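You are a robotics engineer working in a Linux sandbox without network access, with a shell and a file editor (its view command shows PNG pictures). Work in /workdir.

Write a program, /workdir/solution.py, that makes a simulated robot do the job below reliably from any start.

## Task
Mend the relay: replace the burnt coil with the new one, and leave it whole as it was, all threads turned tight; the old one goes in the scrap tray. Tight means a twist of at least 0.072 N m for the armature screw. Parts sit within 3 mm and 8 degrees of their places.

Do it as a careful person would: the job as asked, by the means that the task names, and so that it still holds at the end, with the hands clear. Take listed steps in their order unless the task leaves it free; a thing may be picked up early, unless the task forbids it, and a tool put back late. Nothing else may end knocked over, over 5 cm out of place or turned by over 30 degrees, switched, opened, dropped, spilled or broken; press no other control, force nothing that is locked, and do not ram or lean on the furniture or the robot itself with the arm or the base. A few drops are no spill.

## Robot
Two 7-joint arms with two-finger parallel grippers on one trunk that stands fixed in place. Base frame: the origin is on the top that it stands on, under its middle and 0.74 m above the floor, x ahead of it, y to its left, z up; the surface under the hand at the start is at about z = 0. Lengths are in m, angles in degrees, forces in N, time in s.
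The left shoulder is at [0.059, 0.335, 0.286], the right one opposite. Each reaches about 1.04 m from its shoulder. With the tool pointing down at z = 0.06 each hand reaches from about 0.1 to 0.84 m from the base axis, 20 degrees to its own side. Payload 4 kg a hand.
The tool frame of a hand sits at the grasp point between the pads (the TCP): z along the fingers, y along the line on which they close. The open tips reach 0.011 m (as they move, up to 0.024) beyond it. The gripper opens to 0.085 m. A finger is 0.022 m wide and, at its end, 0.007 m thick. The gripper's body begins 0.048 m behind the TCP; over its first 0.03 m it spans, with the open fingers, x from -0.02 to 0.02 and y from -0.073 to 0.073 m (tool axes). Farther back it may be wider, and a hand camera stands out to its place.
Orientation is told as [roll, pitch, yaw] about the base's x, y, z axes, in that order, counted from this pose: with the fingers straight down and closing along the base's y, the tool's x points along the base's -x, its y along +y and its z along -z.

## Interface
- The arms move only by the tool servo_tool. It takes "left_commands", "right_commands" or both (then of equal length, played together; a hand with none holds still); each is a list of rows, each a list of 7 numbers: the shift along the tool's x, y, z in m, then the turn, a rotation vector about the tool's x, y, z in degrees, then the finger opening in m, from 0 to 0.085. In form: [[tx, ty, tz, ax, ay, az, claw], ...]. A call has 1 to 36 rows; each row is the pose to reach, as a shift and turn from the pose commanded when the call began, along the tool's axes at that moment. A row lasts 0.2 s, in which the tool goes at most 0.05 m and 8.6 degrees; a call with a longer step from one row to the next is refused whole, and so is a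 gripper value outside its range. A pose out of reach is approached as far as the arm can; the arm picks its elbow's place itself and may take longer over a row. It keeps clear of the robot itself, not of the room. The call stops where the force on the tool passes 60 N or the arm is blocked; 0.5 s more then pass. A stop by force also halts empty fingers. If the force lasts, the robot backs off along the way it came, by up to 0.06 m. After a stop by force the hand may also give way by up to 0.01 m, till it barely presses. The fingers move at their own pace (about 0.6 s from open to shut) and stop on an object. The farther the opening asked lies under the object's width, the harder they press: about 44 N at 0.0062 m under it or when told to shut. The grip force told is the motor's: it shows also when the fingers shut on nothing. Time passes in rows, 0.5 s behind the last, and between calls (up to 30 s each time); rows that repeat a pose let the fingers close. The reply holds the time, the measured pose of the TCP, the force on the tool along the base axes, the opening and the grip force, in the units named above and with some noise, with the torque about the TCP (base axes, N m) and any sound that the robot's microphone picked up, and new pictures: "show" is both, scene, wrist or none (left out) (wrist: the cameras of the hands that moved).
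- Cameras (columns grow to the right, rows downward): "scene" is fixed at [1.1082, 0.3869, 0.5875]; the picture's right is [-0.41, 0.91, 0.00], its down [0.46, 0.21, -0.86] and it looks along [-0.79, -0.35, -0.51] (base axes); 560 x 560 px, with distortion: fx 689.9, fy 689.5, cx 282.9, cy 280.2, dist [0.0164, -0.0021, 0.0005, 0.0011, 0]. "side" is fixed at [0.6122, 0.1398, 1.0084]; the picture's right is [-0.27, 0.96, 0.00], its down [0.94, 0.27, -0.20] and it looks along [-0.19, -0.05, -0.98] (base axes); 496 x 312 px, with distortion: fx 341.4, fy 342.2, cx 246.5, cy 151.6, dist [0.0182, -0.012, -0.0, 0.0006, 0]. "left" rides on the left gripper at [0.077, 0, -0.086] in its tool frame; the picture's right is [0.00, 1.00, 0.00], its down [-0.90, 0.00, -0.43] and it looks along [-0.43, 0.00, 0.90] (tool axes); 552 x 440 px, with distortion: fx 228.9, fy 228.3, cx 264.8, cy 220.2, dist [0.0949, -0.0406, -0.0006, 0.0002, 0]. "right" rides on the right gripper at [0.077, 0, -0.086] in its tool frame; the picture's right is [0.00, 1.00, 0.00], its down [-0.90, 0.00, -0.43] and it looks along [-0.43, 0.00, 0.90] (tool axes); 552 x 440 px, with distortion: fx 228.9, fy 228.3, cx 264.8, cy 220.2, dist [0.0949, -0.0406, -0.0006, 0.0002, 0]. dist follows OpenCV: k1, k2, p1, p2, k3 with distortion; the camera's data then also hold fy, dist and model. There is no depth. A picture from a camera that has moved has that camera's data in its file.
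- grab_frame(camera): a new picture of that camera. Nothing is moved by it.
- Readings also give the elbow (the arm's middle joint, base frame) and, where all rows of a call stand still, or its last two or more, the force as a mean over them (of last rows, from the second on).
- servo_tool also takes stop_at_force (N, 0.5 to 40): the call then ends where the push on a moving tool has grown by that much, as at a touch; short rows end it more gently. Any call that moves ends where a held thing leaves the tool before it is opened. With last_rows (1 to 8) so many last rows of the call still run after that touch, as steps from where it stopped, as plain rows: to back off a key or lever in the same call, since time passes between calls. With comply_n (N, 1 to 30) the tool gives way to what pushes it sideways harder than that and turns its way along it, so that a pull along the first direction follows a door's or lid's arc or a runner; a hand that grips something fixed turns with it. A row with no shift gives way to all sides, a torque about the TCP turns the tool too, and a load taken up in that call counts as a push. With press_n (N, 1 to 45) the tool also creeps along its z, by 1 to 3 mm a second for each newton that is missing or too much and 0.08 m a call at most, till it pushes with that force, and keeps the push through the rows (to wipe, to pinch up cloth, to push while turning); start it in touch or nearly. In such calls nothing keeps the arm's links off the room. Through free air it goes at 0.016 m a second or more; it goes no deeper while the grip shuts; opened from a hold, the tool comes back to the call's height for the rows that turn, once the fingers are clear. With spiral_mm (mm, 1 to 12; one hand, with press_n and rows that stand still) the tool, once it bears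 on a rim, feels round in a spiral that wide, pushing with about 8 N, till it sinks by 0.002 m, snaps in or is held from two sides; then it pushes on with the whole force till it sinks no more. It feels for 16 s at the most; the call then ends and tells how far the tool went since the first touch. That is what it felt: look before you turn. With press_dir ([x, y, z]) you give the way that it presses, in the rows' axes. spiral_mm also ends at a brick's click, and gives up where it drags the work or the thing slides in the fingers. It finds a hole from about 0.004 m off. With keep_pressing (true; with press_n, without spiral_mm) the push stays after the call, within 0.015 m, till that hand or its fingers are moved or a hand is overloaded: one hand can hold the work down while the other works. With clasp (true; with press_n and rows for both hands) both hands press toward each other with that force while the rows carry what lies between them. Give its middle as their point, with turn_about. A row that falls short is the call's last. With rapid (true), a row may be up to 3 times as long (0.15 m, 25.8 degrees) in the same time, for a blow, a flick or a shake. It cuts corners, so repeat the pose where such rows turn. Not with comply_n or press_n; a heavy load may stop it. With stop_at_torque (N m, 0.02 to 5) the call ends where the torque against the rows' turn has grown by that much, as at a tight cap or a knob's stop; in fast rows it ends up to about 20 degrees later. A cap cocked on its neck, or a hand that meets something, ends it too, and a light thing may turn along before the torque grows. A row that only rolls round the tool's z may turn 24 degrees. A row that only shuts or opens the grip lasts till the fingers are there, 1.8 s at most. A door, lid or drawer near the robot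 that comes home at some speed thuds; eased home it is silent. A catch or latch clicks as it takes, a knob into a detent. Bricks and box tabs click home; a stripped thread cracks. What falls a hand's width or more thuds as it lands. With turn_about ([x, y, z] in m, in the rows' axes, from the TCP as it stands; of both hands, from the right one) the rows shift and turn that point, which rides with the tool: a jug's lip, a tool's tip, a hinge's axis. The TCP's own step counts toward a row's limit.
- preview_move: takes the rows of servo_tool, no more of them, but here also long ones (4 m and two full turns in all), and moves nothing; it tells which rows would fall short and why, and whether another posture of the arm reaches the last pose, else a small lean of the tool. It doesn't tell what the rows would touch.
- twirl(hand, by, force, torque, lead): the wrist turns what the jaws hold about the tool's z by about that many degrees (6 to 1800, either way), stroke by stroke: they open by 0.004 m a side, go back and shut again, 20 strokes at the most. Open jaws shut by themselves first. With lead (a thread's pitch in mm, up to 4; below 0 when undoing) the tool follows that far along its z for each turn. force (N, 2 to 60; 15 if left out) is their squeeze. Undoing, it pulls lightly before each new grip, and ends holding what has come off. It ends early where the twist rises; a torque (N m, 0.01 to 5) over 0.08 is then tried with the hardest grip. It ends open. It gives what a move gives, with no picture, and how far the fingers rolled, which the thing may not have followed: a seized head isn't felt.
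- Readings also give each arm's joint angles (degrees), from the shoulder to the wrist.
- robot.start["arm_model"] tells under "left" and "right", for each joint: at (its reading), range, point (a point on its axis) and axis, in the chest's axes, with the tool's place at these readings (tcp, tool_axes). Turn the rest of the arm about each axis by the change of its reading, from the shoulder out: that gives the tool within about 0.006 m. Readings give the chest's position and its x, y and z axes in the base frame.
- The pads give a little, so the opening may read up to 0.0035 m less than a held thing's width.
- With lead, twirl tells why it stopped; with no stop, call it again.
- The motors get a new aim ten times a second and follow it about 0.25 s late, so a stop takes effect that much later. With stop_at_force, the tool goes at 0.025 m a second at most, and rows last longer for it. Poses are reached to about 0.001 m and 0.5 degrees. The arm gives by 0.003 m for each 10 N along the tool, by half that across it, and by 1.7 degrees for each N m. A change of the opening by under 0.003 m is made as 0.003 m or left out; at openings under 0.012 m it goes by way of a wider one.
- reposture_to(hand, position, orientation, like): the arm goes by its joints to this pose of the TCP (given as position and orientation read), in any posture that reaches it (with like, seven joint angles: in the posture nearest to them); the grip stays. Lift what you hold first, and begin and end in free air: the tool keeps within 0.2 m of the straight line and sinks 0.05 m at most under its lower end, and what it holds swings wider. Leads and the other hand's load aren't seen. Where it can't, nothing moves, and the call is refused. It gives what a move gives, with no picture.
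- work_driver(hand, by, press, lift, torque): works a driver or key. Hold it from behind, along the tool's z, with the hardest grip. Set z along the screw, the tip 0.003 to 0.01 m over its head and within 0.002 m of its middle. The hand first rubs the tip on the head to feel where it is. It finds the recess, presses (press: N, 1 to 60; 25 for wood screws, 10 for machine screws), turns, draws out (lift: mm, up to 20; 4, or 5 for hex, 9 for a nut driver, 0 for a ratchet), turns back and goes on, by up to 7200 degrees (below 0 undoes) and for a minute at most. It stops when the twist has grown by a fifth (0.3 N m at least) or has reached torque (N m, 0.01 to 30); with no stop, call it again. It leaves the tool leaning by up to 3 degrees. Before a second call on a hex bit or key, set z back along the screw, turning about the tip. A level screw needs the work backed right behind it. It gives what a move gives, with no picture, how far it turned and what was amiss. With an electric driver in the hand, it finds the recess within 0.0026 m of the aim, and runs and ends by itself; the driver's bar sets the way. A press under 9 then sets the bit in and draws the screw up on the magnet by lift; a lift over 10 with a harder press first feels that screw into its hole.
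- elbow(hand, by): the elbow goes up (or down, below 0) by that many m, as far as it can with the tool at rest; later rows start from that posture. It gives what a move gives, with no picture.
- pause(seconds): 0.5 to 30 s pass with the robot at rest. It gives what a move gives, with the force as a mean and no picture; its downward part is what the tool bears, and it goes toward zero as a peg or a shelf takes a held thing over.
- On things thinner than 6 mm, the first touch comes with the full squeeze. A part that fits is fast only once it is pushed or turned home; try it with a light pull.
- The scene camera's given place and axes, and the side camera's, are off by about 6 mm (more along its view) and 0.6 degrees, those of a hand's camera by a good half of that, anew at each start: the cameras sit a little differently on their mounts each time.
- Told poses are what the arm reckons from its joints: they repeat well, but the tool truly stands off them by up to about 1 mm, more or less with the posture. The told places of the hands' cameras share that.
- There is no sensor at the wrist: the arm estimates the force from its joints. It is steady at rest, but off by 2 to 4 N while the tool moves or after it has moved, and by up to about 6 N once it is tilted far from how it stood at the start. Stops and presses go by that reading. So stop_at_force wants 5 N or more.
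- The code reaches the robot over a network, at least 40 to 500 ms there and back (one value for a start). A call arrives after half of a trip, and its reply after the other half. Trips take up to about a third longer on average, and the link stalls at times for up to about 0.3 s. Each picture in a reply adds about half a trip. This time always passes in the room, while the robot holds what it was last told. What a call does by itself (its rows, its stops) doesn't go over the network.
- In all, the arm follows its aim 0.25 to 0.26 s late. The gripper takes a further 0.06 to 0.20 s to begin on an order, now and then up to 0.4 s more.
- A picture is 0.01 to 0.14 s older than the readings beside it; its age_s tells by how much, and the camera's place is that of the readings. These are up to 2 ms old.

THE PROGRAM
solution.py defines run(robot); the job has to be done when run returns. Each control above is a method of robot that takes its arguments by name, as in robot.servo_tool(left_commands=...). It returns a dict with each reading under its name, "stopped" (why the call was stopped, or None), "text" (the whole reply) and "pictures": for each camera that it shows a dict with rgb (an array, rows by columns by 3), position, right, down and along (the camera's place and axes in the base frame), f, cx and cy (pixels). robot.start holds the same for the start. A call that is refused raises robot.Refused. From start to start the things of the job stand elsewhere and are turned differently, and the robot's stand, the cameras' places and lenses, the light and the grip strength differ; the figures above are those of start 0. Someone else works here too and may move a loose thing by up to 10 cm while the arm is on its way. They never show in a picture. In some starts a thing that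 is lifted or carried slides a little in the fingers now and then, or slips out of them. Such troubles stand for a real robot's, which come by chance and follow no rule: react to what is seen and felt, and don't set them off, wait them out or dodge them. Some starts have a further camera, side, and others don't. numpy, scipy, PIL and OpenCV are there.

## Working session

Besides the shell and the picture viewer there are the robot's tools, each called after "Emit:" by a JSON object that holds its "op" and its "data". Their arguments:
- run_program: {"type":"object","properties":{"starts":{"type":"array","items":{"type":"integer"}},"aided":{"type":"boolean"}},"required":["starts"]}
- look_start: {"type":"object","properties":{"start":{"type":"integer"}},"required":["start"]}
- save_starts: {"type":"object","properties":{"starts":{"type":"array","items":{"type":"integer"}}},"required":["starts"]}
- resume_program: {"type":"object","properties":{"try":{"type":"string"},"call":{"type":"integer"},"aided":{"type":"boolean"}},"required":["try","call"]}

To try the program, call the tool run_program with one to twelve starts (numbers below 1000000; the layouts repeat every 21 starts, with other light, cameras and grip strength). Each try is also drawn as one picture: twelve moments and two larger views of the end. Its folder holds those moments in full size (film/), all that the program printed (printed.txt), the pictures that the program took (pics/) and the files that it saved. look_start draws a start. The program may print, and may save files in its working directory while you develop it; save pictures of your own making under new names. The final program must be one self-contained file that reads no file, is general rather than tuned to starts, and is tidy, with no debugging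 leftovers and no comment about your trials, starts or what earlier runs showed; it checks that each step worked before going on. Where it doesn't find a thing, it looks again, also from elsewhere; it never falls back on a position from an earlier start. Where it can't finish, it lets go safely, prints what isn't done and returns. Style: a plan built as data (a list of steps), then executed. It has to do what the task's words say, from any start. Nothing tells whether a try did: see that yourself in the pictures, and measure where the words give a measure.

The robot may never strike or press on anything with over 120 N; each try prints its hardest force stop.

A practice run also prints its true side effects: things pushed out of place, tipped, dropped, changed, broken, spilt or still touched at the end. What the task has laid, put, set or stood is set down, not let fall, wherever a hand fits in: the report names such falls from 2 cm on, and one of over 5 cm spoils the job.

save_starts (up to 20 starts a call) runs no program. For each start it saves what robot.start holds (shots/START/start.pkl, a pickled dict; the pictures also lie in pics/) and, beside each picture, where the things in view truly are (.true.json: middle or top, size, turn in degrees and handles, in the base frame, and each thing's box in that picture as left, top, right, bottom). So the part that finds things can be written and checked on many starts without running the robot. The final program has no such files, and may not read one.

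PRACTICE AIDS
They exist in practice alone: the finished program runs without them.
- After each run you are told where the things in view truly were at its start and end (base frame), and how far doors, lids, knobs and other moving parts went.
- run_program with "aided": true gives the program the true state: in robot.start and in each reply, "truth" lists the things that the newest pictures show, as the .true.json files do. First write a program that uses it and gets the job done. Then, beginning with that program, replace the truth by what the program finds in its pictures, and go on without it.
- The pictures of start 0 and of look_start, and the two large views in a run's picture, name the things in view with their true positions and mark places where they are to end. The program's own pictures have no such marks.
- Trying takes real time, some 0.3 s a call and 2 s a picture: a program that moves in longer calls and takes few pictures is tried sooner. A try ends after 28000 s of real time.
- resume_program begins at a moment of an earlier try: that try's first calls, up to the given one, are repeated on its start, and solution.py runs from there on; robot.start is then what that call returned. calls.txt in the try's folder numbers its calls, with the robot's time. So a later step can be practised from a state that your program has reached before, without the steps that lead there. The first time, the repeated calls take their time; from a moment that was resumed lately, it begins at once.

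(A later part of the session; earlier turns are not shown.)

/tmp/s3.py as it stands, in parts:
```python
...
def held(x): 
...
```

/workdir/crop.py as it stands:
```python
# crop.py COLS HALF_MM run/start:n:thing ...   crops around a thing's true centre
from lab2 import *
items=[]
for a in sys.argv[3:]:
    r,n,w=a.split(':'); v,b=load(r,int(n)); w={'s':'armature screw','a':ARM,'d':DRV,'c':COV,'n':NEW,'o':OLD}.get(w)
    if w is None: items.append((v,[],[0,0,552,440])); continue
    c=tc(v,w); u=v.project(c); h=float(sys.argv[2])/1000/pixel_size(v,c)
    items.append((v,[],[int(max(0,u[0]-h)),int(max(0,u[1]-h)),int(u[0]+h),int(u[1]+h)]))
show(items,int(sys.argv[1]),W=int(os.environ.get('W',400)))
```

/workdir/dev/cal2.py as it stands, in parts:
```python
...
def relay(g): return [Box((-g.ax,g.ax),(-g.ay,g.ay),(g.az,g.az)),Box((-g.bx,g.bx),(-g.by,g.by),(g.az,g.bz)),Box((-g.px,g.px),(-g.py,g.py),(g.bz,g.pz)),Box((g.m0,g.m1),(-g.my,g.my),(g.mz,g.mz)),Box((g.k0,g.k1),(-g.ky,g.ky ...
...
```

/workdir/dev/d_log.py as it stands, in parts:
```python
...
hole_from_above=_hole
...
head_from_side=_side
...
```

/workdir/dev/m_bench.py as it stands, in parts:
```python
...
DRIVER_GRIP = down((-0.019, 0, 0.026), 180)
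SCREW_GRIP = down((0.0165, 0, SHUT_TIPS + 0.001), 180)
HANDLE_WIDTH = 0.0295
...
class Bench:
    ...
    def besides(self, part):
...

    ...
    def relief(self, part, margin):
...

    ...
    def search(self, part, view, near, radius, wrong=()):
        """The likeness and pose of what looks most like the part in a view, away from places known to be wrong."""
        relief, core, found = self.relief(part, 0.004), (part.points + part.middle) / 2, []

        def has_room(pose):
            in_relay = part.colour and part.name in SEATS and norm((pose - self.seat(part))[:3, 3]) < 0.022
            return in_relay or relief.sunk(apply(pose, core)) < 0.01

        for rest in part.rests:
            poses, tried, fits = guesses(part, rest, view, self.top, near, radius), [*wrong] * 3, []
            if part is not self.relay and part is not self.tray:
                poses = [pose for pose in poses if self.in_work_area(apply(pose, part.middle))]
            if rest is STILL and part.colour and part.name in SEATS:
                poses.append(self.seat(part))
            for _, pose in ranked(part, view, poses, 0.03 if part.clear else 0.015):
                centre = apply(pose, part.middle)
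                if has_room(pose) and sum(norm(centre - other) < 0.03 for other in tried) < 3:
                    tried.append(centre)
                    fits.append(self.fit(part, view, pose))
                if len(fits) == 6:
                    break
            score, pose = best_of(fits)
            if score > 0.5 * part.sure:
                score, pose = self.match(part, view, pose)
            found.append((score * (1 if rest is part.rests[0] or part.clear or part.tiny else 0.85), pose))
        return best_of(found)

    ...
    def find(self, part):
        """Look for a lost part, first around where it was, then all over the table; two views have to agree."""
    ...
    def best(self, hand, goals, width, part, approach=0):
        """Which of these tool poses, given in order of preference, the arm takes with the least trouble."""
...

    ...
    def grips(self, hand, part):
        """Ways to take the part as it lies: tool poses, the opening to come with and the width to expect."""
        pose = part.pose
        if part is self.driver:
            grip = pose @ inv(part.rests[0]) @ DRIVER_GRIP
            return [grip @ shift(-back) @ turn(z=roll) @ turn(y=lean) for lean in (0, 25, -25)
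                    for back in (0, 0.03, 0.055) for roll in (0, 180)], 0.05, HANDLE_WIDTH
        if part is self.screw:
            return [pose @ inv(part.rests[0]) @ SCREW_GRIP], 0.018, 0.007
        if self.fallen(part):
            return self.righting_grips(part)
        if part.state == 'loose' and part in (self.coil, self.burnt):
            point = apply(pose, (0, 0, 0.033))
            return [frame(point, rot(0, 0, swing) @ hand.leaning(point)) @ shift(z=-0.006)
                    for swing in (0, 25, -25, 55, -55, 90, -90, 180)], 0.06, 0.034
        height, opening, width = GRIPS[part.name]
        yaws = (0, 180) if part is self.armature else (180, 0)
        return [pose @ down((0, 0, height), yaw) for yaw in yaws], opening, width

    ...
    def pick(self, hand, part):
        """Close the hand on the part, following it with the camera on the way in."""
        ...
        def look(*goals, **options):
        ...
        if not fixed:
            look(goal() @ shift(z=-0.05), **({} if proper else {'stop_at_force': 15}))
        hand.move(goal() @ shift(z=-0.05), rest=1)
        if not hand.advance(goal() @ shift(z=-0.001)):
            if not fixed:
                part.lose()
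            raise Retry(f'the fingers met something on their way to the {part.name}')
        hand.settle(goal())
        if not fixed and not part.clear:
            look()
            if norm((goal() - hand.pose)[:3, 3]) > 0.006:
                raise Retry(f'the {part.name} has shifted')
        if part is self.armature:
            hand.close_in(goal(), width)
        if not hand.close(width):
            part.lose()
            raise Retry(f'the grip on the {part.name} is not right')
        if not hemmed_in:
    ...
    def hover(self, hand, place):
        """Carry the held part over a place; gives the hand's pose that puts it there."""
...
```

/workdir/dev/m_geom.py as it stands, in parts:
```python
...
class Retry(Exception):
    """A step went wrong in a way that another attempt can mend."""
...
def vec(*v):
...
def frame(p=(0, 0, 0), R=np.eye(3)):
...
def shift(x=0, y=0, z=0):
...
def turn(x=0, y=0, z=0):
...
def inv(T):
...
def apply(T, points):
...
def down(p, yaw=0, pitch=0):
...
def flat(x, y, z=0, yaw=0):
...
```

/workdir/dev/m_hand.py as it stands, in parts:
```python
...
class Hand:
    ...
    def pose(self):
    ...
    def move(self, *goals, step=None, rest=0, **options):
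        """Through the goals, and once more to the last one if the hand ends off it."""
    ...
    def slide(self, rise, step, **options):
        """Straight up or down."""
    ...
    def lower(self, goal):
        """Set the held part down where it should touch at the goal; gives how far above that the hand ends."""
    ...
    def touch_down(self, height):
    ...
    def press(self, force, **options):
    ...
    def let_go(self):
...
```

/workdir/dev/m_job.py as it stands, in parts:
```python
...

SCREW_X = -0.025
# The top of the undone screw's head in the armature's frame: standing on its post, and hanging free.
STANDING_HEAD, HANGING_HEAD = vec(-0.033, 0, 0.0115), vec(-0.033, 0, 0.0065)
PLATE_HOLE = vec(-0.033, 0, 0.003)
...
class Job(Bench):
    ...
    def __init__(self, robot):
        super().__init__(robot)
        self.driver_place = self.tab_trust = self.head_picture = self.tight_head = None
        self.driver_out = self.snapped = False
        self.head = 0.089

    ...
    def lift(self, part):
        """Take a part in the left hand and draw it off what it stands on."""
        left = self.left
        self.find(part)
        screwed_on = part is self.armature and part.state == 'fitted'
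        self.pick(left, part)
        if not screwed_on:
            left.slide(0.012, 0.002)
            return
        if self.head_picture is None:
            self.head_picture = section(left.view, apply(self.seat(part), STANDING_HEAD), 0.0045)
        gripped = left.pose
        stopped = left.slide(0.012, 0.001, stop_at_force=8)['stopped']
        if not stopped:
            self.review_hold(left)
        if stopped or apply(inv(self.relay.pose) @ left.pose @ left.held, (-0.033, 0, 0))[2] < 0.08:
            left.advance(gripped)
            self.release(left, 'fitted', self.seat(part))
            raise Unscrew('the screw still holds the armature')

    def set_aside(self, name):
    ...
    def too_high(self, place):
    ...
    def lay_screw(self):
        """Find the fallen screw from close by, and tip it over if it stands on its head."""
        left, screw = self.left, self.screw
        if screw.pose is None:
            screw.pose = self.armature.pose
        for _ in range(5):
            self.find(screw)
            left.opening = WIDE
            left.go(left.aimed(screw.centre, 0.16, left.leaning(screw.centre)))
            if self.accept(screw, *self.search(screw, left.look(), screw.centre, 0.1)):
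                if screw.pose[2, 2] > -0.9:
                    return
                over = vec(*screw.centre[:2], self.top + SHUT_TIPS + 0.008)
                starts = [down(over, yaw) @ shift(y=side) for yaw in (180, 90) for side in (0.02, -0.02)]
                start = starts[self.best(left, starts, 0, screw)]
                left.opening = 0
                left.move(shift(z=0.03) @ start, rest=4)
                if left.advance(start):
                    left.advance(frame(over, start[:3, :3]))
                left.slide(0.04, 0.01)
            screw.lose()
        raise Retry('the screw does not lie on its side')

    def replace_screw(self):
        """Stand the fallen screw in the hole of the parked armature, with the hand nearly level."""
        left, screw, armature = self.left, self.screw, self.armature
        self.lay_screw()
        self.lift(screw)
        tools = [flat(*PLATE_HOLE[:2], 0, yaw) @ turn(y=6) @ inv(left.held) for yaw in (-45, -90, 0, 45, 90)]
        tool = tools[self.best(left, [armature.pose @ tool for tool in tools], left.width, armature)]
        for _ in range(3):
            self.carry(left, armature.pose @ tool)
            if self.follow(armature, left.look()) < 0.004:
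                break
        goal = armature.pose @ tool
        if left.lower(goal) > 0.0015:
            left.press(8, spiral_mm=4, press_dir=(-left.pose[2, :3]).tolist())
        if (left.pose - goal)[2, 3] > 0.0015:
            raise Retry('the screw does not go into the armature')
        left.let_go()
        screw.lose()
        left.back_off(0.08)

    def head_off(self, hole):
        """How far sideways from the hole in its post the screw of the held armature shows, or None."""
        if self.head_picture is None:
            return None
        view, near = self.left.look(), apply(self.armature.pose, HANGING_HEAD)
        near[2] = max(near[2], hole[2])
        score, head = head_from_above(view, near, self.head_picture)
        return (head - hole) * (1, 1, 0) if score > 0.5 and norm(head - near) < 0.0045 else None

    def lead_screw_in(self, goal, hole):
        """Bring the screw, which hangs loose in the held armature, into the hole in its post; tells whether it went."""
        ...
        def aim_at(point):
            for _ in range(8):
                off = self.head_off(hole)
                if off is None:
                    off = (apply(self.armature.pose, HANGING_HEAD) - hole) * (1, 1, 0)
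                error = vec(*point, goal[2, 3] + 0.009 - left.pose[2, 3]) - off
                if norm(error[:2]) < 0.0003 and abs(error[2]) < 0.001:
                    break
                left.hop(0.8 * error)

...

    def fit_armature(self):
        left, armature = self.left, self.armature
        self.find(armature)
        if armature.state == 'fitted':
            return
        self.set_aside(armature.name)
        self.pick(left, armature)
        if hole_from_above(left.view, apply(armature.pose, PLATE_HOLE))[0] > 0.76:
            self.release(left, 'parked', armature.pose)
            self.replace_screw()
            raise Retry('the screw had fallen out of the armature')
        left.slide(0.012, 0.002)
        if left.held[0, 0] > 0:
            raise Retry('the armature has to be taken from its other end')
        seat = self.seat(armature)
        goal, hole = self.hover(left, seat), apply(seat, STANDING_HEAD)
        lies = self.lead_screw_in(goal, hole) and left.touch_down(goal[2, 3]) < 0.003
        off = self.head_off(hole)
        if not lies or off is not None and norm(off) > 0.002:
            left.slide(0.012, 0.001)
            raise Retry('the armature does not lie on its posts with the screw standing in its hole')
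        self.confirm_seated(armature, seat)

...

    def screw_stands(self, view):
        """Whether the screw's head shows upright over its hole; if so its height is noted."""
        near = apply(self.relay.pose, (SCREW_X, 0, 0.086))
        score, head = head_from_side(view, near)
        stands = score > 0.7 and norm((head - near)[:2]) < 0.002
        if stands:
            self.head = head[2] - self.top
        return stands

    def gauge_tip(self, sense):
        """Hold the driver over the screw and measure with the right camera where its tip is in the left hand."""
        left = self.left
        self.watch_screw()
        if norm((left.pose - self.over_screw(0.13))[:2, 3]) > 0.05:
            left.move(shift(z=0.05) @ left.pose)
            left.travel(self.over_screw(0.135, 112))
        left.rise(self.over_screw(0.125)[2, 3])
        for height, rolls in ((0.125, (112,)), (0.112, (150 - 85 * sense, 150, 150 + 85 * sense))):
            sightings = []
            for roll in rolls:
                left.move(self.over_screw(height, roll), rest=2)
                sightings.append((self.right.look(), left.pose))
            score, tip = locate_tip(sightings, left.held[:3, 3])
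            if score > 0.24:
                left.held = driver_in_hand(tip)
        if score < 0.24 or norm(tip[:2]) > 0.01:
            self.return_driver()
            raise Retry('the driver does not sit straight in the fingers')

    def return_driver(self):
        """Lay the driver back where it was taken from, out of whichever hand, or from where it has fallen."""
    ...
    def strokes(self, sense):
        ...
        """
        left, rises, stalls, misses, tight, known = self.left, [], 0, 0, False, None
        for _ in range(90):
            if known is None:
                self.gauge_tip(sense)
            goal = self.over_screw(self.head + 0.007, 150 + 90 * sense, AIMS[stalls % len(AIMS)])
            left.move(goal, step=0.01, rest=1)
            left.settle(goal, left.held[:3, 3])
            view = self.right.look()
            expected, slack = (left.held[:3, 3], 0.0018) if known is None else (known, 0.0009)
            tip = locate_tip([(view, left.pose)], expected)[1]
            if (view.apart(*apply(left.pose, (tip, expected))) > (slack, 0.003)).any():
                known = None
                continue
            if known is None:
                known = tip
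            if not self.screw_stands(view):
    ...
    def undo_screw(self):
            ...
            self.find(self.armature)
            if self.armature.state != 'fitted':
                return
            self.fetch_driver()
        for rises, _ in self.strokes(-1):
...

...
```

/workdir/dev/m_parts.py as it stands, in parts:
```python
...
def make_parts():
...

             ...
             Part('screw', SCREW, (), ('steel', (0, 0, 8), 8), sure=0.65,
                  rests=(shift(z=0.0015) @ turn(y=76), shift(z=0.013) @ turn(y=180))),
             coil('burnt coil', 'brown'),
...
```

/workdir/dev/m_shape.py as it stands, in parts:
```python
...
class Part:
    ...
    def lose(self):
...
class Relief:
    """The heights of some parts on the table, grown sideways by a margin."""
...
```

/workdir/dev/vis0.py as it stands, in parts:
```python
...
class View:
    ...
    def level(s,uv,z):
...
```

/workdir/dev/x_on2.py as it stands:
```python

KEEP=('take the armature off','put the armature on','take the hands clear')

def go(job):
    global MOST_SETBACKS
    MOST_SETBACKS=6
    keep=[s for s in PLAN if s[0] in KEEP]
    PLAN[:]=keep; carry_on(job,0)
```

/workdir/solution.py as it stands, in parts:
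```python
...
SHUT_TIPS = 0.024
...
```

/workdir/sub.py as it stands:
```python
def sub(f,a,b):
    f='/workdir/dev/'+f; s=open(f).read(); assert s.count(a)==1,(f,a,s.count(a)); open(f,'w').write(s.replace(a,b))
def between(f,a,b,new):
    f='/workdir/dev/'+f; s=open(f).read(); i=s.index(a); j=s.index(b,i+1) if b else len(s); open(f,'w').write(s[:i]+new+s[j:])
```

View /workdir/m.png

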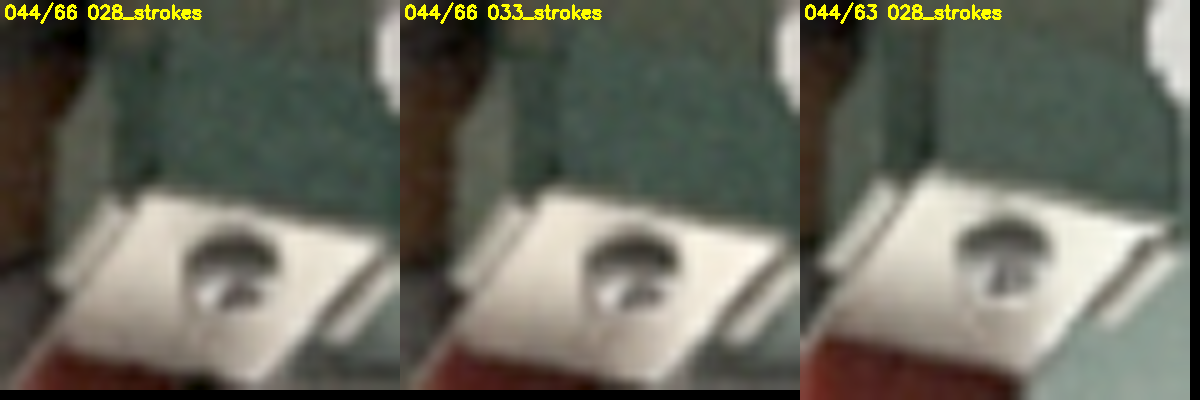

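```bash
cd /workdir && sed -n 1,75p dev/m_view.py; W=150 ./lg 044/66 2164 2200 | grep -E "search|AT|match" | head -30
```

```text
# ---------------------------------------------------------------- pictures

class View:
    """A picture of a hand's camera."""

    def __init__(self, picture, hand):
        self.hand, self.tool, self.fingers = hand, hand.pose, fingers(hand.width)
        self.rgb = picture['rgb'].astype(np.float32)
        self.soft = np.sqrt(self.rgb + 4)
        self.size = vec(*self.rgb.shape[1::-1])
        self.focal = vec(picture['f'], picture.get('fy', picture['f']))
        self.middle = vec(picture['cx'], picture['cy'])
        self.distortion = vec(*picture.get('dist', [0] * 5))

    @property
    def pose(self):
        return self.tool @ self.hand.mount

    def pixels(self, points):
        """Where points given in the camera's axes show."""
        depth = np.maximum(points[..., 2], 1e-3)
        x, y = points[..., 0] / depth, points[..., 1] / depth
        r = np.minimum(x * x + y * y, 2.5)
        k1, k2, p1, p2, k3 = self.distortion
        gain = 1 + r * (k1 + r * (k2 + r * k3))
        return np.stack([x * gain + 2 * p1 * x * y + p2 * (r + 2 * x * x),
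                         y * gain + p1 * (r + 2 * y * y) + 2 * p2 * x * y], -1) * self.focal + self.middle

    def project(self, points):
        return self.pixels(apply(inv(self.pose), points))

    def apart(self, point, other):
        """How far apart two points show: sideways, and up or down."""
        ray = point - self.pose[:3, 3]
        across = np.cross(ray, (0, 0, 1))
        return abs(np.array([axis / norm(axis) for axis in (across, np.cross(ray, across))]) @ (other - point))

    def rays(self, pixels):
        matrix = np.array([[self.focal[0], 0, self.middle[0]], [0, self.focal[1], self.middle[1]], [0, 0, 1]])
        q = cv2.undistortPoints(np.array(pixels, float).reshape(-1, 1, 2), matrix, self.distortion)[:, 0]
        return np.c_[q, np.ones(len(q))]

    def on_level(self, pixels, height):
        """Where the rays of these pixels meet a level plane."""
        rays = self.rays(pixels) @ self.pose[:3, :3].T
        return self.pose[:3, 3] + rays * (height - self.pose[2, 3]) / np.minimum(rays[:, 2:], -1e-3)

    def sees(self, points):
        """Which of these points are in the picture and not behind the fingers."""
        uv = self.project(points)
        inside = ((uv > 5) & (uv < self.size - 5)).all(1)
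        return inside & ~hidden(self.fingers, apply(inv(self.tool), points), self.hand.mount[:3, 3])

    def visible(self, solids, pose, points, others):
        shown = self.sees(apply(pose, points))
        for blockers, place in [(solids, pose), *others]:
            to_local = inv(place)
            shown &= ~hidden(blockers, apply(to_local @ pose, points), apply(to_local, self.pose[:3, 3]))
        return shown

    def outline(self, solids, pose, spacing, others=()):
        """Visible edge points of a shape, so many pixels apart, and the edges' normals in the picture."""
        eye = apply(inv(pose), self.pose[:3, 3])
        parts = [s.edges(eye, spacing * max(norm(eye), 0.1) / self.focal[0]) for s in solids]
        points, ways = (np.vstack([part[i] for part in parts]) for i in (0, 1))
        along = self.project(apply(pose, points + 1e-3 * ways)) - self.project(apply(pose, points))
        length = np.linalg.norm(along, axis=1)
        keep = length > 0.3e-3 * self.focal[0] / max(norm(eye), 0.2)
        if others is not None:
            keep &= self.visible(solids, pose, points, others)
        return points[keep], along[keep, ::-1] * (1, -1) / length[keep, None]

    def nearest_edges(self, pixels, normals, reach):
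[2165 t4583] AT cross screwdriver [0.521, 0.247, 0.008] yaw -119.0 tilt 157
[2169 t4598] match driver lost 582_find 0.20 d [-0.56 0.2 0.] err [43.8 95.22 4.63] yaw 6.4 tilt 0/157
[2169 t4598] search driver 582_find 0.20 [564.8 342.22 12.63] err [43.8 95.22 4.63] yaw 6.4 tilt 0/157
[2171 t4606] match driver lost 583_find 0.32 d [0.08 -0.05 0.] err [51.16 98.32 4.63] yaw 0.6 tilt 0/157
[2171 t4606] search driver 583_find 0.32 [572.16 345.32 12.63] err [51.16 98.32 4.63] yaw 0.6 tilt 0/157
[2173 t4617] search driver 584_find 0.17 [518.77 268.48 12.63] err [-2.23 21.48 4.63] yaw -87.7 tilt 0/157
[2175 t4624] search driver 585_find 0.14 [516.77 264.39 12.63] err [-4.23 17.39 4.63] yaw -82.6 tilt 0/157
[2177 t4636] match driver lost 586_find 0.37 d [-4.46 3.06 0.] err [91.94 -202.68 4.63] yaw -53.0 tilt 0/157
[2177 t4636] search driver 586_find 0.37 [612.94 44.32 12.63] err [91.94 -202.68 4.63] yaw -53.0 tilt 0/157
[2180 t4645] match driver lost 587_find 0.12 d [-5.65 3.9 0.] err [86.29 -198.77 4.63] yaw -58.5 tilt 0/157
[2184 t4652] match driver lost 588_find 0.09 d [-3.33 -5.68 0.] err [88.61 -208.36 4.63] yaw -47.6 tilt 0/157
[2187 t4664] search driver 589_find 0.21 [450.95 307.54 12.63] err [-70.05 60.54 4.63] yaw 85.8 tilt 0/157
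[2189 t4671] search driver 590_find 0.19 [567.6 344.17 12.63] err [46.6 97.17 4.63] yaw 5.7 tilt 0/157
[2191 t4676] search driver 591_find 0.18 [573.22 338.87 12.63] err [52.22 91.87 4.63] yaw -3.4 tilt 0/157
[2193 t4689] match driver lost 592_find 0.41 d [0.09 -0.04 0.] err [59.85 93.72 4.63] yaw -7.6 tilt 0/157
[2193 t4689] search driver 592_find 0.41 [580.85 340.72 12.63] err [59.85 93.72 4.63] yaw -7.6 tilt 0/157
[2196 t4698] match driver lost 593_find 0.18 d [-5.21 -2.6 0.] err [54.63 91.13 4.63] yaw -0.9 tilt 0/157
[2200 t4705] match driver lost 594_find 0.20 d [-7.66 -5.4 0.] err [52.19 88.32 4.63] yaw -2.8 tilt 0/157
```

```bash
cd /workdir && W=170 ./lg 044/68 636 680 | grep -vE "search"; echo; W=170 ./lg 044/71 19 32 | grep -v search; echo; cat st; ./st 044/69
```

```text
[639 t1570] close left True 0.0554 [-0.9, -0.7, 2.2] [-0.1, -0.1, 178.0] q [-2. 47. -1. 85. 1. 48. 2.]
[640 t1572] INHAND relay cover left [-0.07 0.13 14.8] belief [0.02 0. 14.94] yaw 180.0 tilt 0 z 0.048
[645 t1588] lower cover 6.5 [500.3 120.] q [25. 39. -0. 96. 0. 46. -26.] err [-0.73 0. -0.74] yaw -2.0 tilt 0/0
[646 t1605] TEXT ['the left tool went since the first touch: [-0.0006, -0.0055, 0.0]']
[646 t1605] press 8 {'spiral_mm': 5} [499.9 114.4 82.4] [4.6, 0.4, 8.9]
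[647 t1607] press 15 {} [499.6 113.6 82.3] [-2.7, -3.2, 15.6]
[648 t1608] press 23 {} [499.5 113.1 81.9] [-2.6, -0.3, 21.6]
[649 t1610] press 30 {} [499.4 112.7 81.6] [-3.2, 1.1, 27.2]
[649 t1610] TROUBLE Retry the cover does not go onto the base ['fit_cover:1781']
[649 t1610] == recover
[649 t1610] spot cover [600. 340.22 0.5] 0
[653 t1623] lower cover 0.1 [600.7 340.] q [-2. 47. -1. 85. 1. 48. 1.] err [-0.36 -0.05 -1.14] yaw -0.2 tilt 0/1
[654 t1625] AT relay cover [0.601, 0.34, 0.036] yaw -180.0 tilt 0
[656 t1628] match cover parked 133_release 0.59 d [-2.7 -0.18 0.] err [-3.7 0.04 -0.25] yaw 0.2 tilt 0/0
[656 t1628] == fit_cover
[659 t1631] match cover parked 134_pick 0.60 d [3.26 0.09 0.] err [-0.45 0.13 -0.25] yaw 0.2 tilt 0/0
[663 t1640] lower None 1.0 [580.5 340.1] q [-2. 41. -1. 88. 0. 51. 0.] None
[665 t1643] match cover parked 135_pick 0.63 d [-0.2 -0.04 0.] err [-0.65 0.09 -0.25] yaw 0.1 tilt 0/0
[666 t1648] match cover parked 136_pick 0.56 d [0.18 -0.08 0.] err [-0.48 0.01 -0.25] yaw 0.3 tilt 0/0
[669 t1656] close left True 0.0551 [1.0, -1.9, 2.9] [0.1, -0.1, -179.5] q [-2. 47. -0. 85. 0. 48. 0.]
[670 t1658] INHAND relay cover left [-0.07 -0.13 15.5] belief [-0.15 0. 15.55] yaw -180.0 tilt 0 z 0.048
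[673 t1671] lower cover 0.3 [500.4 119.7] q [25. 40. -0. 96. 0. 45. -26.] err [0.22 -0.3 0.05] yaw 0.1 tilt 0/0
[674 t1673] press 15 {} [500.4 119.6 76.4] [-2.1, 0.4, 14.3]
[675 t1675] TEXT ['heard: snap']
[675 t1675] press 23 {} [500. 119.8 75.4] [-3.7, -0.1, 19.8]
[676 t1677] AT relay cover [0.5, 0.12, 0.06] yaw 180.0 tilt 0
[678 t1680] == clear_hands
[680 t1684] END {'coil': ([0.507, 0.12, 0.053], 1.0, 0), 'relay armature': ([0.502, 0.12, 0.084], -180.0, 0), 'armature screw': ([0.475, 0.12, 0.077], 35.0, 0), 'relay co

[21 t93] close left True 0.0552 [-0.3, 0.2, -0.9] [0.4, 0.2, -179.8] q [31. 42. 0. 92. -1. 46. -30.]
[22 t95] INHAND relay cover left [1.35 -0.4 15.6] belief [0.53 0. 15.08] yaw 180.0 tilt 0 z 0.072
[22 t95] TEXT ['heard: pop']
[22 t95] spot cover [620. 269.95 -0.03] 0
[23 t101] SLIDE relay cover left [-2.9 -0.48 49.46] belief [0.53 0. 15.08] yaw 180.0 tilt 0 z 0.036
[24 t102] TROUBLE Retry the left hand fell short of its goal ['set_aside:1564', 'set_down:1485', 'bring:1418', 'hover:1409', 'carry:1405', 'move:258']
[24 t102] == recover
[24 t102] spot cover [620. 269.95 -0.03] 0
[25 t105] SLIDE relay cover left [-2.22 -0.27 44.37] belief [0.53 0. 15.08] yaw -180.0 tilt 0 z 0.036
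[26 t106] SLIDE relay cover left [-2.12 -0.54 36.38] belief [0.53 0. 15.08] yaw -180.0 tilt 0 z 0.036
[27 t108] lower cover 22.1 [621.7 270.3] q [6. 48. 0. 79. -0. 53. -6.] err [2.39 -0.75 21.33] yaw 0.3 tilt 0/0
[27 t108] spot cover [580. 229.95 -0.03] 0
[30 t113] lower cover 22.3 [579.9 230.2] q [11. 44. 0. 87. -0. 49. -10.] err [2.46 0.17 21.52] yaw -0.2 tilt 0/0
[31 t115] AT relay cover [0.578, 0.23, 0.036] yaw 180.0 tilt 0

#!/usr/bin/env python
# st RUN/START: the strokes in short
import sys,re
for a in sys.argv[1:]:
    print('#',a); out=[]
    for l in open('/workdir/runs/'+a.replace('/','_start')+'/log.txt'):
        c=l.split()[0][1:]
        m=re.search(r'stroke (-?1) (\d+) head (\S+) (\w+)(?: d (\S+) top (\S+))?',l)
        if m: out.append(f"{m[3]}{'' if m[2]=='6' else 'F'+m[2]}"+(f"/{float(m[5]):.0f}" if m[5] and abs(float(m[5])-178)>8 else '')+('T' if m[4]=='True' else ''))
        elif ' tip ' in l:
            m=re.search(r'tip (\d+) (\S+) \[(.*?)\] true (\S+)',l); out.append(f"G{m[2]}[{','.join(f'{float(x):.0f}' for x in m[3].split())}|{m[4]}]")
        elif 'STOPPED' in l and 'torque' in l: out.append('!')
        elif re.search('== (undo|tighten)',l): out.append('\n['+c+'] '+l.split(']',1)[1].strip()[:10])
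        elif 'TROUBLE' in l: out.append('\n['+c+'] '+l.split(']',1)[1].strip()[8:].split('[')[0][:80])
    print(' '.join(out))
# 044/69

[45] == undo_sc G0.33[0,0,0|2.7] 83.9/96 G0.34[3,-1,-3|-1.6] 83.9/154 84.1 84.4 84.7 85.0 85.4 85.5/97 G0.35[1,1,-12|-9.8] 85.8 86.4 86.9 87.4 G0.35[1,-0,-15|-12.2] 87.7 88.2/187 88.1 88.1 
[385] == tighten G0.35[3,-1,-5|-2.9] G0.36[3,-0,-4|-2.7] G0.34[4,-1,-7|-5.8] G0.36[3,1,-8|-5.4] G0.36[3,1,-7|-5.2] G0.34[3,-1,-10|-8.0] G0.34[2,-0,-10|-8.9] G0.34[2,-1,-10|-8.1] G0.35[3,-1,-10|-8.9] G0.32[3,1,-12|-12.1] G0.33[0,0,-14|-12.0] 88.1 87.8 87.3 87.0 G0.34[1,0,-14|-12.0] G0.34[1,-1,-14|-11.8] G0.36[-1,-1,-14|-12.1] 86.5 86.0 85.5 85.1 84.9 84.5/30 84.3/67 84.2/87 84.2/90 84.0/86 83.8/90 83.7/90 ! ! 83.6/36T ! ! 83.6/10T
```

```bash
cd /workdir && W=400 ./py crop.py 3 60 044/66:582:f 044/66:583:f 044/66:592:f 044/66:584:f 044/66:585:f 044/66:594:f; grep -E "INHAND cross|SLIDE cross|AT cross" runs/044_start66/log.txt | tail -12 | cut -c1-150
```

```text
[1887 t4022] SLIDE cross screwdriver right [22.08 -1.51 18.24] belief [20.   -0.   14.56] yaw -81.0 tilt 125 z 0.121
[1893 t4038] AT cross screwdriver [0.241, 0.083, 0.008] yaw -10.0 tilt 157
[1929 t4111] INHAND cross screwdriver right [19.01 -0.73 29.  ] belief [18.68  0.   14.67] yaw -10.0 tilt 159 z 0.008
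[1944 t4149] SLIDE cross screwdriver right [20.48 -0.66 26.06] belief [16.36 -0.57 24.13] yaw -10.0 tilt 163 z 0.008
[1945 t4150] AT cross screwdriver [0.243, 0.082, 0.008] yaw -9.0 tilt 157
[1960 t4171] INHAND cross screwdriver right [20.83 -0.62 19.59] belief [18.71  0.   15.16] yaw -9.0 tilt 157 z 0.018
[1973 t4196] INHAND cross screwdriver left [ 1.45 -4.07 71.91] belief [ 0.  0. 67.] yaw -81.0 tilt 125 z 0.12
[2014 t4282] SLIDE cross screwdriver left [ 0.61 -3.83 68.69] belief [-0.17 -1.16 68.77] yaw -47.0 tilt 87 z 0.198
[2049 t4354] SLIDE cross screwdriver left [-0.07 -4.17 62.41] belief [-1.05 -0.03 65.68] yaw 50.0 tilt 87 z 0.217
[2123 t4500] SLIDE cross screwdriver left [ 1.26 -4.32 59.21] belief [-1.57 -0.04 60.4 ] yaw 13.0 tilt 87 z 0.228
[2164 t4581] SLIDE cross screwdriver left [ -50.   -129.04  210.01] belief [-1.38 -0.04 57.81] yaw -135.0 tilt 156 z 0.015
[2165 t4583] AT cross screwdriver [0.521, 0.247, 0.008] yaw -119.0 tilt 157
```

View /workdir/m.png

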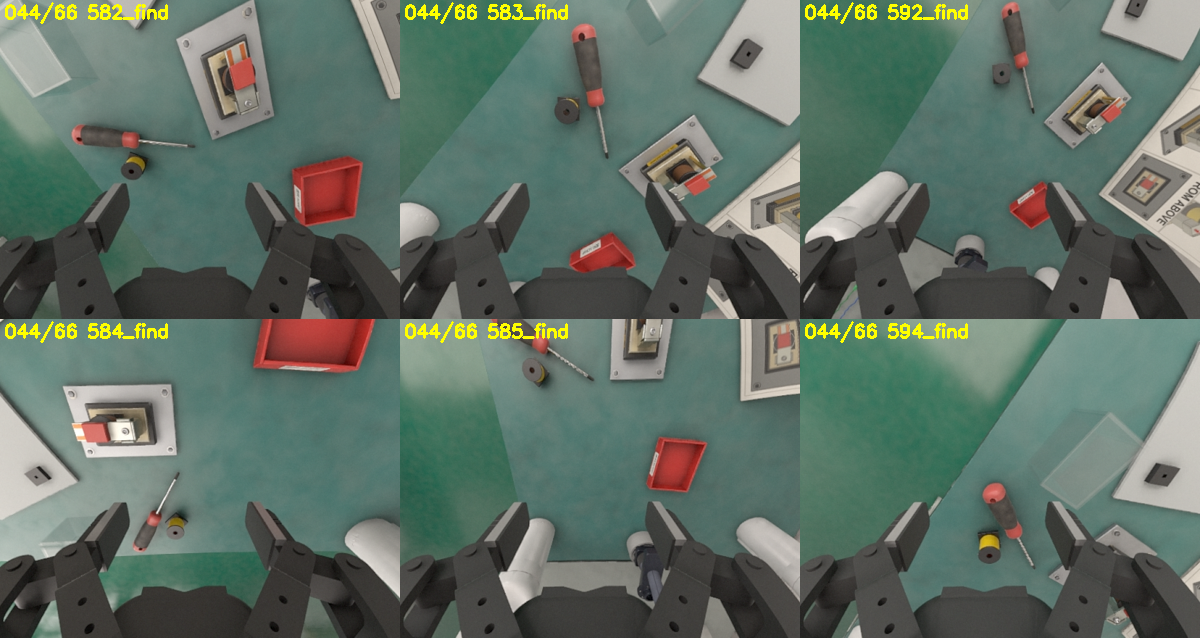

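```bash
cd /workdir && cat > /tmp/e5.py <<'EOF'
from sub import *
# things that fall may knock parked ones aside
sub('m_bench.py','''        relief, core, found = self.relief(part, 0.004), (part.points + part.middle) / 2, []
''','''        relief = Relief([p for p in self.besides(part) if part.tiny or p.state != 'parked'], self.top, 0.004)
        core, found = (part.points + part.middle) / 2, []
''')
sub('m_bench.py','''        if not fixed and not part.clear:
            look()''','''        if not (fixed or part.clear or part.tiny):
            look()''')
sub('m_bench.py','''SCREW_GRIP = down((0.0165,''','''SCREW_GRIP = down((0.0175,''')
sub('m_bench.py','''SCREW_GRIP], 0.018, 0.007''','''SCREW_GRIP], 0.016, 0.008''')
sub('m_parts.py','''rests=(shift(z=0.0015) @ turn(y=76),''','''rests=(shift(z=0.0015) @ turn(y=74),''')
# the right camera's view of the screw is set right on its first sight of it
sub('m_job.py','''self.head_picture = self.tight_head = None
        self.driver_out = self.snapped = False''','''self.head_picture = self.tight_head = self.watch_error = None
        self.driver_out = self.screw_out = self.snapped = False''')
between('m_job.py','''    def screw_stands(self''','''        stands = score''','''    def peek(self):
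        """The right camera's view from there, set right by where it first showed the screw's head."""
        view, near = self.right.look(), apply(self.relay.pose, HEAD)
        if self.watch_error is None:
            score, head = head_from_side(view, near)
            if score < 0.7:
                raise Retry('the head of the screw does not show')
            self.watch_error = (head - near) * (1, 1, 0)
        view.tool = frame(-self.watch_error) @ view.tool
        return view

    def screw_stands(self, view):
        """Whether the screw's head shows upright over its hole; if so its height is noted."""
        near = apply(self.relay.pose, HEAD)
        score, head = head_from_side(view, near)
''')
sub('m_job.py','''SCREW_X = -0.025
''','''SCREW_X = -0.025
HEAD = vec(SCREW_X, 0, 0.086)
''')
sub('m_job.py','''sightings.append((self.right.look(), left.pose))''','''sightings.append((self.peek(), left.pose))''')
sub('m_job.py','''            view = self.right.look()
            expected''','''            view = self.peek()
            expected''')
# the fallen screw goes into the fitted armature
sub('m_job.py','''            screw.pose = self.armature.pose
''','''            screw.pose = self.relay.pose @ shift(y=0.1)
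''')
between('m_job.py','''    def replace_screw(self''','''    def head_off(''','''    def replace_screw(self):
        """Stand the fallen screw in the hole of the fitted armature, with the hand nearly level."""
        left, screw = self.left, self.screw
        self.lay_screw()
        self.lift(screw)
        hole = apply(self.armature.pose, PLATE_HOLE)
        goals = [flat(*(hole - (0, 0, 0.0045)), yaw) @ inv(left.held) for yaw in (-70, -90, -110)]
        goal = goals[self.best(left, goals, left.width, screw)]
        left.go(shift(z=0.015) @ goal @ shift(z=-0.025))
        score, seen = hole_from_above(left.look(), hole)
        if score > 0.7:
            goal = frame(seen - hole) @ goal
        left.move(shift(z=0.013) @ goal, rest=1)
        if left.lower(goal) > 0.002:
            left.press(6, spiral_mm=3, press_dir=(-left.pose[2, :3]).tolist())
        if self.too_high(goal @ left.held) > 0.0025:
            left.slide(0.015, 0.002)
            self.armature.lose()
            raise Retry('the screw does not go into the armature')
        left.let_go()
        screw.lose()
        self.screw_out = False
        left.slide(0.03, 0.002)

''')
between('m_job.py','''    def fit_armature(self''','''        off = self.head_off(hole)
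        if not lies''','''    def fit_armature(self):
        self.find(self.armature)
        if self.armature.state != 'fitted':
            self.lay_armature_on()
        if self.screw_out:
            self.replace_screw()

    def lay_armature_on(self):
        left, armature = self.left, self.armature
        self.set_aside(armature.name)
        self.pick(left, armature)
        self.screw_out = hole_from_above(left.view, apply(armature.pose, PLATE_HOLE))[0] > 0.76
        left.slide(0.012, 0.002)
        if left.held[0, 0] > 0:
            raise Retry('the armature has to be taken from its other end')
        seat = self.seat(armature)
        goal, hole = self.hover(left, seat), apply(seat, STANDING_HEAD)
        if self.screw_out:
            lies = left.lower(goal) < 0.003
        else:
            lies = self.lead_screw_in(goal, hole) and left.touch_down(goal[2, 3]) < 0.003
''')
sub('m_job.py','''        if self.head_picture is None:
            return None
        view, near''','''        if self.head_picture is None or self.screw_out:
            return None
        view, near''')
sub('m_job.py','''            if self.armature.state != 'fitted':
                self.return_driver()
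                self.fit_armature()''','''            if self.armature.state != 'fitted' or self.screw_out:
                self.return_driver()
                self.fit_armature()''')
EOF
./py /tmp/e5.py && ./mkx 043/3 75 x_on2.py; grep -n "" runs/043_start3/calls.txt | sed -n '383p'; W=150 ./lg 043/3 72 78
```

```text
2229 solution.py
smoke ok
383:383 991.7 s servo_tool
[72 t988] lower armature 0.6 [489.5 218.6] q [-52. 80. -53. 101. -2. 38. 114.] err [-0.47 0.7 1.43] yaw 0.2 tilt 0/0
[73 t989] AT relay armature [0.489, 0.212, 0.007] yaw -2.0 tilt 0
[75 t992] match armature parked 018_release 0.89 d [-0.16 3.01 0.] err [0.65 0.84 0.2] yaw 0.8 tilt 0/0
[75 t992] == fit_armature
```

Emit:
{"op": "resume_program", "data": {"try": "043_start3", "call": 383, "aided": true}}

```text
start 3: the program ran to its end; ended at 1528 s after 215 calls; force stops 0; side effects: none; picture: runs/045_start3/film.png
truly, at the start (base frame, m): coil middle [0.825, 0.22, 0.029], turned -122.0 degrees; relay armature middle [0.552, 0.07, 0.084], turned 180.0 degrees; armature screw middle [0.525, 0.07, 0.077], turned 180.0 degrees; relay cover middle [0.55, 0.07, 0.06], turned 180.0 degrees; burnt coil middle [0.556, 0.07, 0.053], turned 180.0 degrees; scrap tray top [0.28, -0.044, 0.004], turned 174.0 degrees; leaflet middle [0.654, -0.182, 0.133], turned -161.0 degrees; scrap tray middle [0.28, -0.044, 0.015], turned 174.0 degrees; cross screwdriver middle [0.243, 0.083, 0.015], turned -11.0 degrees
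truly, at the end (base frame, m): coil middle [0.825, 0.22, 0.029], turned -122.0 degrees; relay armature middle [0.552, 0.07, 0.084], turned -180.0 degrees; armature screw middle [0.675, 0.113, 0.004], turned 4.0 degrees; relay cover middle [0.621, 0.27, 0.036], turned 179.0 degrees; burnt coil middle [0.556, 0.07, 0.053], turned 180.0 degrees; scrap tray top [0.28, -0.044, 0.004], turned 174.0 degrees; kitting board middle [0.789, 0.126, 0.008], turned -156.0 degrees; leaflet middle [0.654, -0.182, 0.133], turned -161.0 degrees
Not done: put the armature on; take the hands clear
calls 215 time 1528.2
calls 215 time 1528.2
```

```bash
cd /workdir && W=170 ./lg 045/3 | grep -v "== " | tail -n +8 | grep -vE "match |search screw" | head -60
```

```text
[0 t0] AT scrap tray [0.28, -0.044, 0.015] yaw 174.0 tilt 0
[0 t0] AT leaflet [0.654, -0.182, 0.133] yaw -161.0 tilt 0
[10 t1016] close left True 0.0221 [-1.0, -1.9, 2.1] [0.0, 0.4, -179.6] q [16. 41. 0. 108. -0. 31. -16.]
[10 t1016] hole 003_pick 0.90 [0.6 0.2]
[11 t1018] INHAND relay armature left [5.76 0.24 19.84] belief [5.38 0. 19.34] yaw 0.0 tilt 0 z 0.019
[19 t1038] lower armature 0.2 [557.9 70.1] q [56. 56. 59. 79. -48. 72. -174.] err [0.35 -0.02 0.41] yaw 0.5 tilt 0/0
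[20 t1040] AT relay armature [0.552, 0.07, 0.084] yaw -180.0 tilt 0
[40 t1090] TROUBLE Retry the fingers met something on their way to the screw ['fit_armature:1752', 'replace_screw:1690', 'lift:1545', 'pick:1375']
[60 t1140] TROUBLE Retry the fingers met something on their way to the screw ['fit_armature:1752', 'replace_screw:1690', 'lift:1545', 'pick:1375']
[80 t1189] TROUBLE Retry the fingers met something on their way to the screw ['fit_armature:1752', 'replace_screw:1690', 'lift:1545', 'pick:1375']
[100 t1239] TROUBLE Retry the fingers met something on their way to the screw ['fit_armature:1752', 'replace_screw:1690', 'lift:1545', 'pick:1375']
[120 t1288] TROUBLE Retry the fingers met something on their way to the screw ['fit_armature:1752', 'replace_screw:1690', 'lift:1545', 'pick:1375']
[145 t1345] close left False 0.0161 [-2.5, -1.8, 0.3] [1.0, -0.9, -45.8] q [19. 59. -0. 61. 1. 58. -154.]
[145 t1345] TROUBLE Retry the grip on the screw is not right ['fit_armature:1752', 'replace_screw:1690', 'lift:1545', 'pick:1385']
[214 t1526] TROUBLE Stuck the screw is nowhere to be seen ['fit_armature:1752', 'replace_screw:1689', 'lay_screw:1669', 'find:1188']
[215 t1528] END {'coil': ([0.825, 0.22, 0.029], -122.0, 0), 'relay armature': ([0.552, 0.07, 0.084], -180.0, 0), 'armature screw': ([0.675, 0.113, 0.004], 4.0, 74), 'rela
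```

```bash
cd /workdir && cat > /tmp/e6.py <<'EOF'
from sub import *
sub('m_bench.py','''SCREW_GRIP = down((0.0175, 0, SHUT_TIPS + 0.001), 180)
''','''# By the head, with the shank standing out beside the pads; or end to end, to get it away from an edge.
SCREW_GRIPS = [down((x, y, SHUT_TIPS + 0.001), yaw) for x, y, yaw in ((0.0175, 0, 180), (0.0065, 0.007, 90), (0.0065, -0.007, 90))]
''')
sub('m_bench.py','''            return [pose @ inv(part.rests[0]) @ SCREW_GRIP], 0.016, 0.008''','''            return [pose @ inv(part.rests[0]) @ grip for grip in SCREW_GRIPS], 0.02, 0.0105''')
sub('m_job.py','''        self.lift(screw)
''','''        self.lift(screw)
        if abs(left.held[1, 2]) > 0.5:
            raise Retry('the screw has to be taken by its head')
''')
sub('m_job.py','''        left.let_go()
        screw.lose()
''','''        left.room = left.width + 0.006
        left.let_go()
        screw.lose()
''')
EOF
./py /tmp/e6.py && W=150 ./lg 045/3 20 36 | cut -c1-120; ./mkx 045/3 22 x_on2.py; sed -i 's/MOST_SETBACKS=6/MOST_SETBACKS=8/' solution.py; sed -i "s/^KEEP=.*/KEEP=('put the armature on','tighten the armature screw')/" solution.py
```

```text
[20 t1040] AT relay armature [0.552, 0.07, 0.084] yaw -180.0 tilt 0
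[22 t1043] match armature fitted 005_release 0.81 d [-0.54 0.35 0.] err [-0.72 0.19 0.2] yaw 0.7 tilt 0/0
[25 t1054] match screw lost 006_find 0.73 d [0.02 -0. 0.] err [0.09 1.34 0.19] yaw -70.3 tilt 0/74
[25 t1054] match screw lost 006_find 0.66 d [-0.02 0.01 0.] err [-1.51 2.6 3.4] yaw 5.0 tilt 106/74
[25 t1054] search screw 006_find 0.73 [670.09 115.34 4.19] err [0.09 1.34 0.19] yaw -70.3 tilt 0/74
[29 t1061] match screw lost 007_find 0.66 d [0.57 -0.26 0.] err [0.66 1.08 0.19] yaw -70.5 tilt 0/74
[33 t1067] match screw loose 008_lay_screw 0.73 d [-0. 0.01 0.] err [0.17 0.34 0.19] yaw -69.1 tilt 0/74
[33 t1067] match screw loose 008_lay_screw 0.66 d [0.72 -2.36 0.] err [-1.24 1.22 3.4] yaw -55.0 tilt 106/74
[33 t1067] search screw 008_lay_screw 0.73 [670.17 114.34 4.19] err [0.17 0.34 0.19] yaw -69.1 tilt 0/74
2233 solution.py
smoke ok
```

Emit:
{"op": "resume_program", "data": {"try": "045_start3", "call": 405, "aided": true}}

```text
start 3: the program ran to its end; ended at 2784 s after 789 calls; force stops 0; side effects: relay driver is still touched; picture: runs/046_start3/film.png
truly, at the start (base frame, m): coil middle [0.825, 0.22, 0.029], turned -122.0 degrees; relay armature middle [0.552, 0.07, 0.084], turned 180.0 degrees; armature screw middle [0.525, 0.07, 0.077], turned 180.0 degrees; relay cover middle [0.55, 0.07, 0.06], turned 180.0 degrees; burnt coil middle [0.556, 0.07, 0.053], turned 180.0 degrees; scrap tray top [0.28, -0.044, 0.004], turned 174.0 degrees; leaflet middle [0.654, -0.182, 0.133], turned -161.0 degrees; scrap tray middle [0.28, -0.044, 0.015], turned 174.0 degrees; cross screwdriver middle [0.243, 0.083, 0.015], turned -11.0 degrees
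truly, at the end (base frame, m): coil middle [0.825, 0.22, 0.029], turned -122.0 degrees; relay armature middle [0.553, 0.07, 0.084], turned 179.0 degrees; armature screw middle [0.525, 0.07, 0.078], turned 114.0 degrees; relay cover middle [0.621, 0.27, 0.036], turned 179.0 degrees; burnt coil middle [0.556, 0.07, 0.053], turned 180.0 degrees; scrap tray top [0.28, -0.044, 0.004], turned 174.0 degrees; cross screwdriver middle [0.531, 0.069, 0.193], turned -40.0 degrees; scrap tray middle [0.28, -0.044, 0.015], turned 174.0 degrees; leaflet middle [0.654, -0.182, 0.133], turned -161.0 degrees; kitting board middle [0.789, 0.126, 0.008], turned -156.0 degrees
The relay is mended.
calls 788 time 2783.8
calls 788 time 2783.8
```

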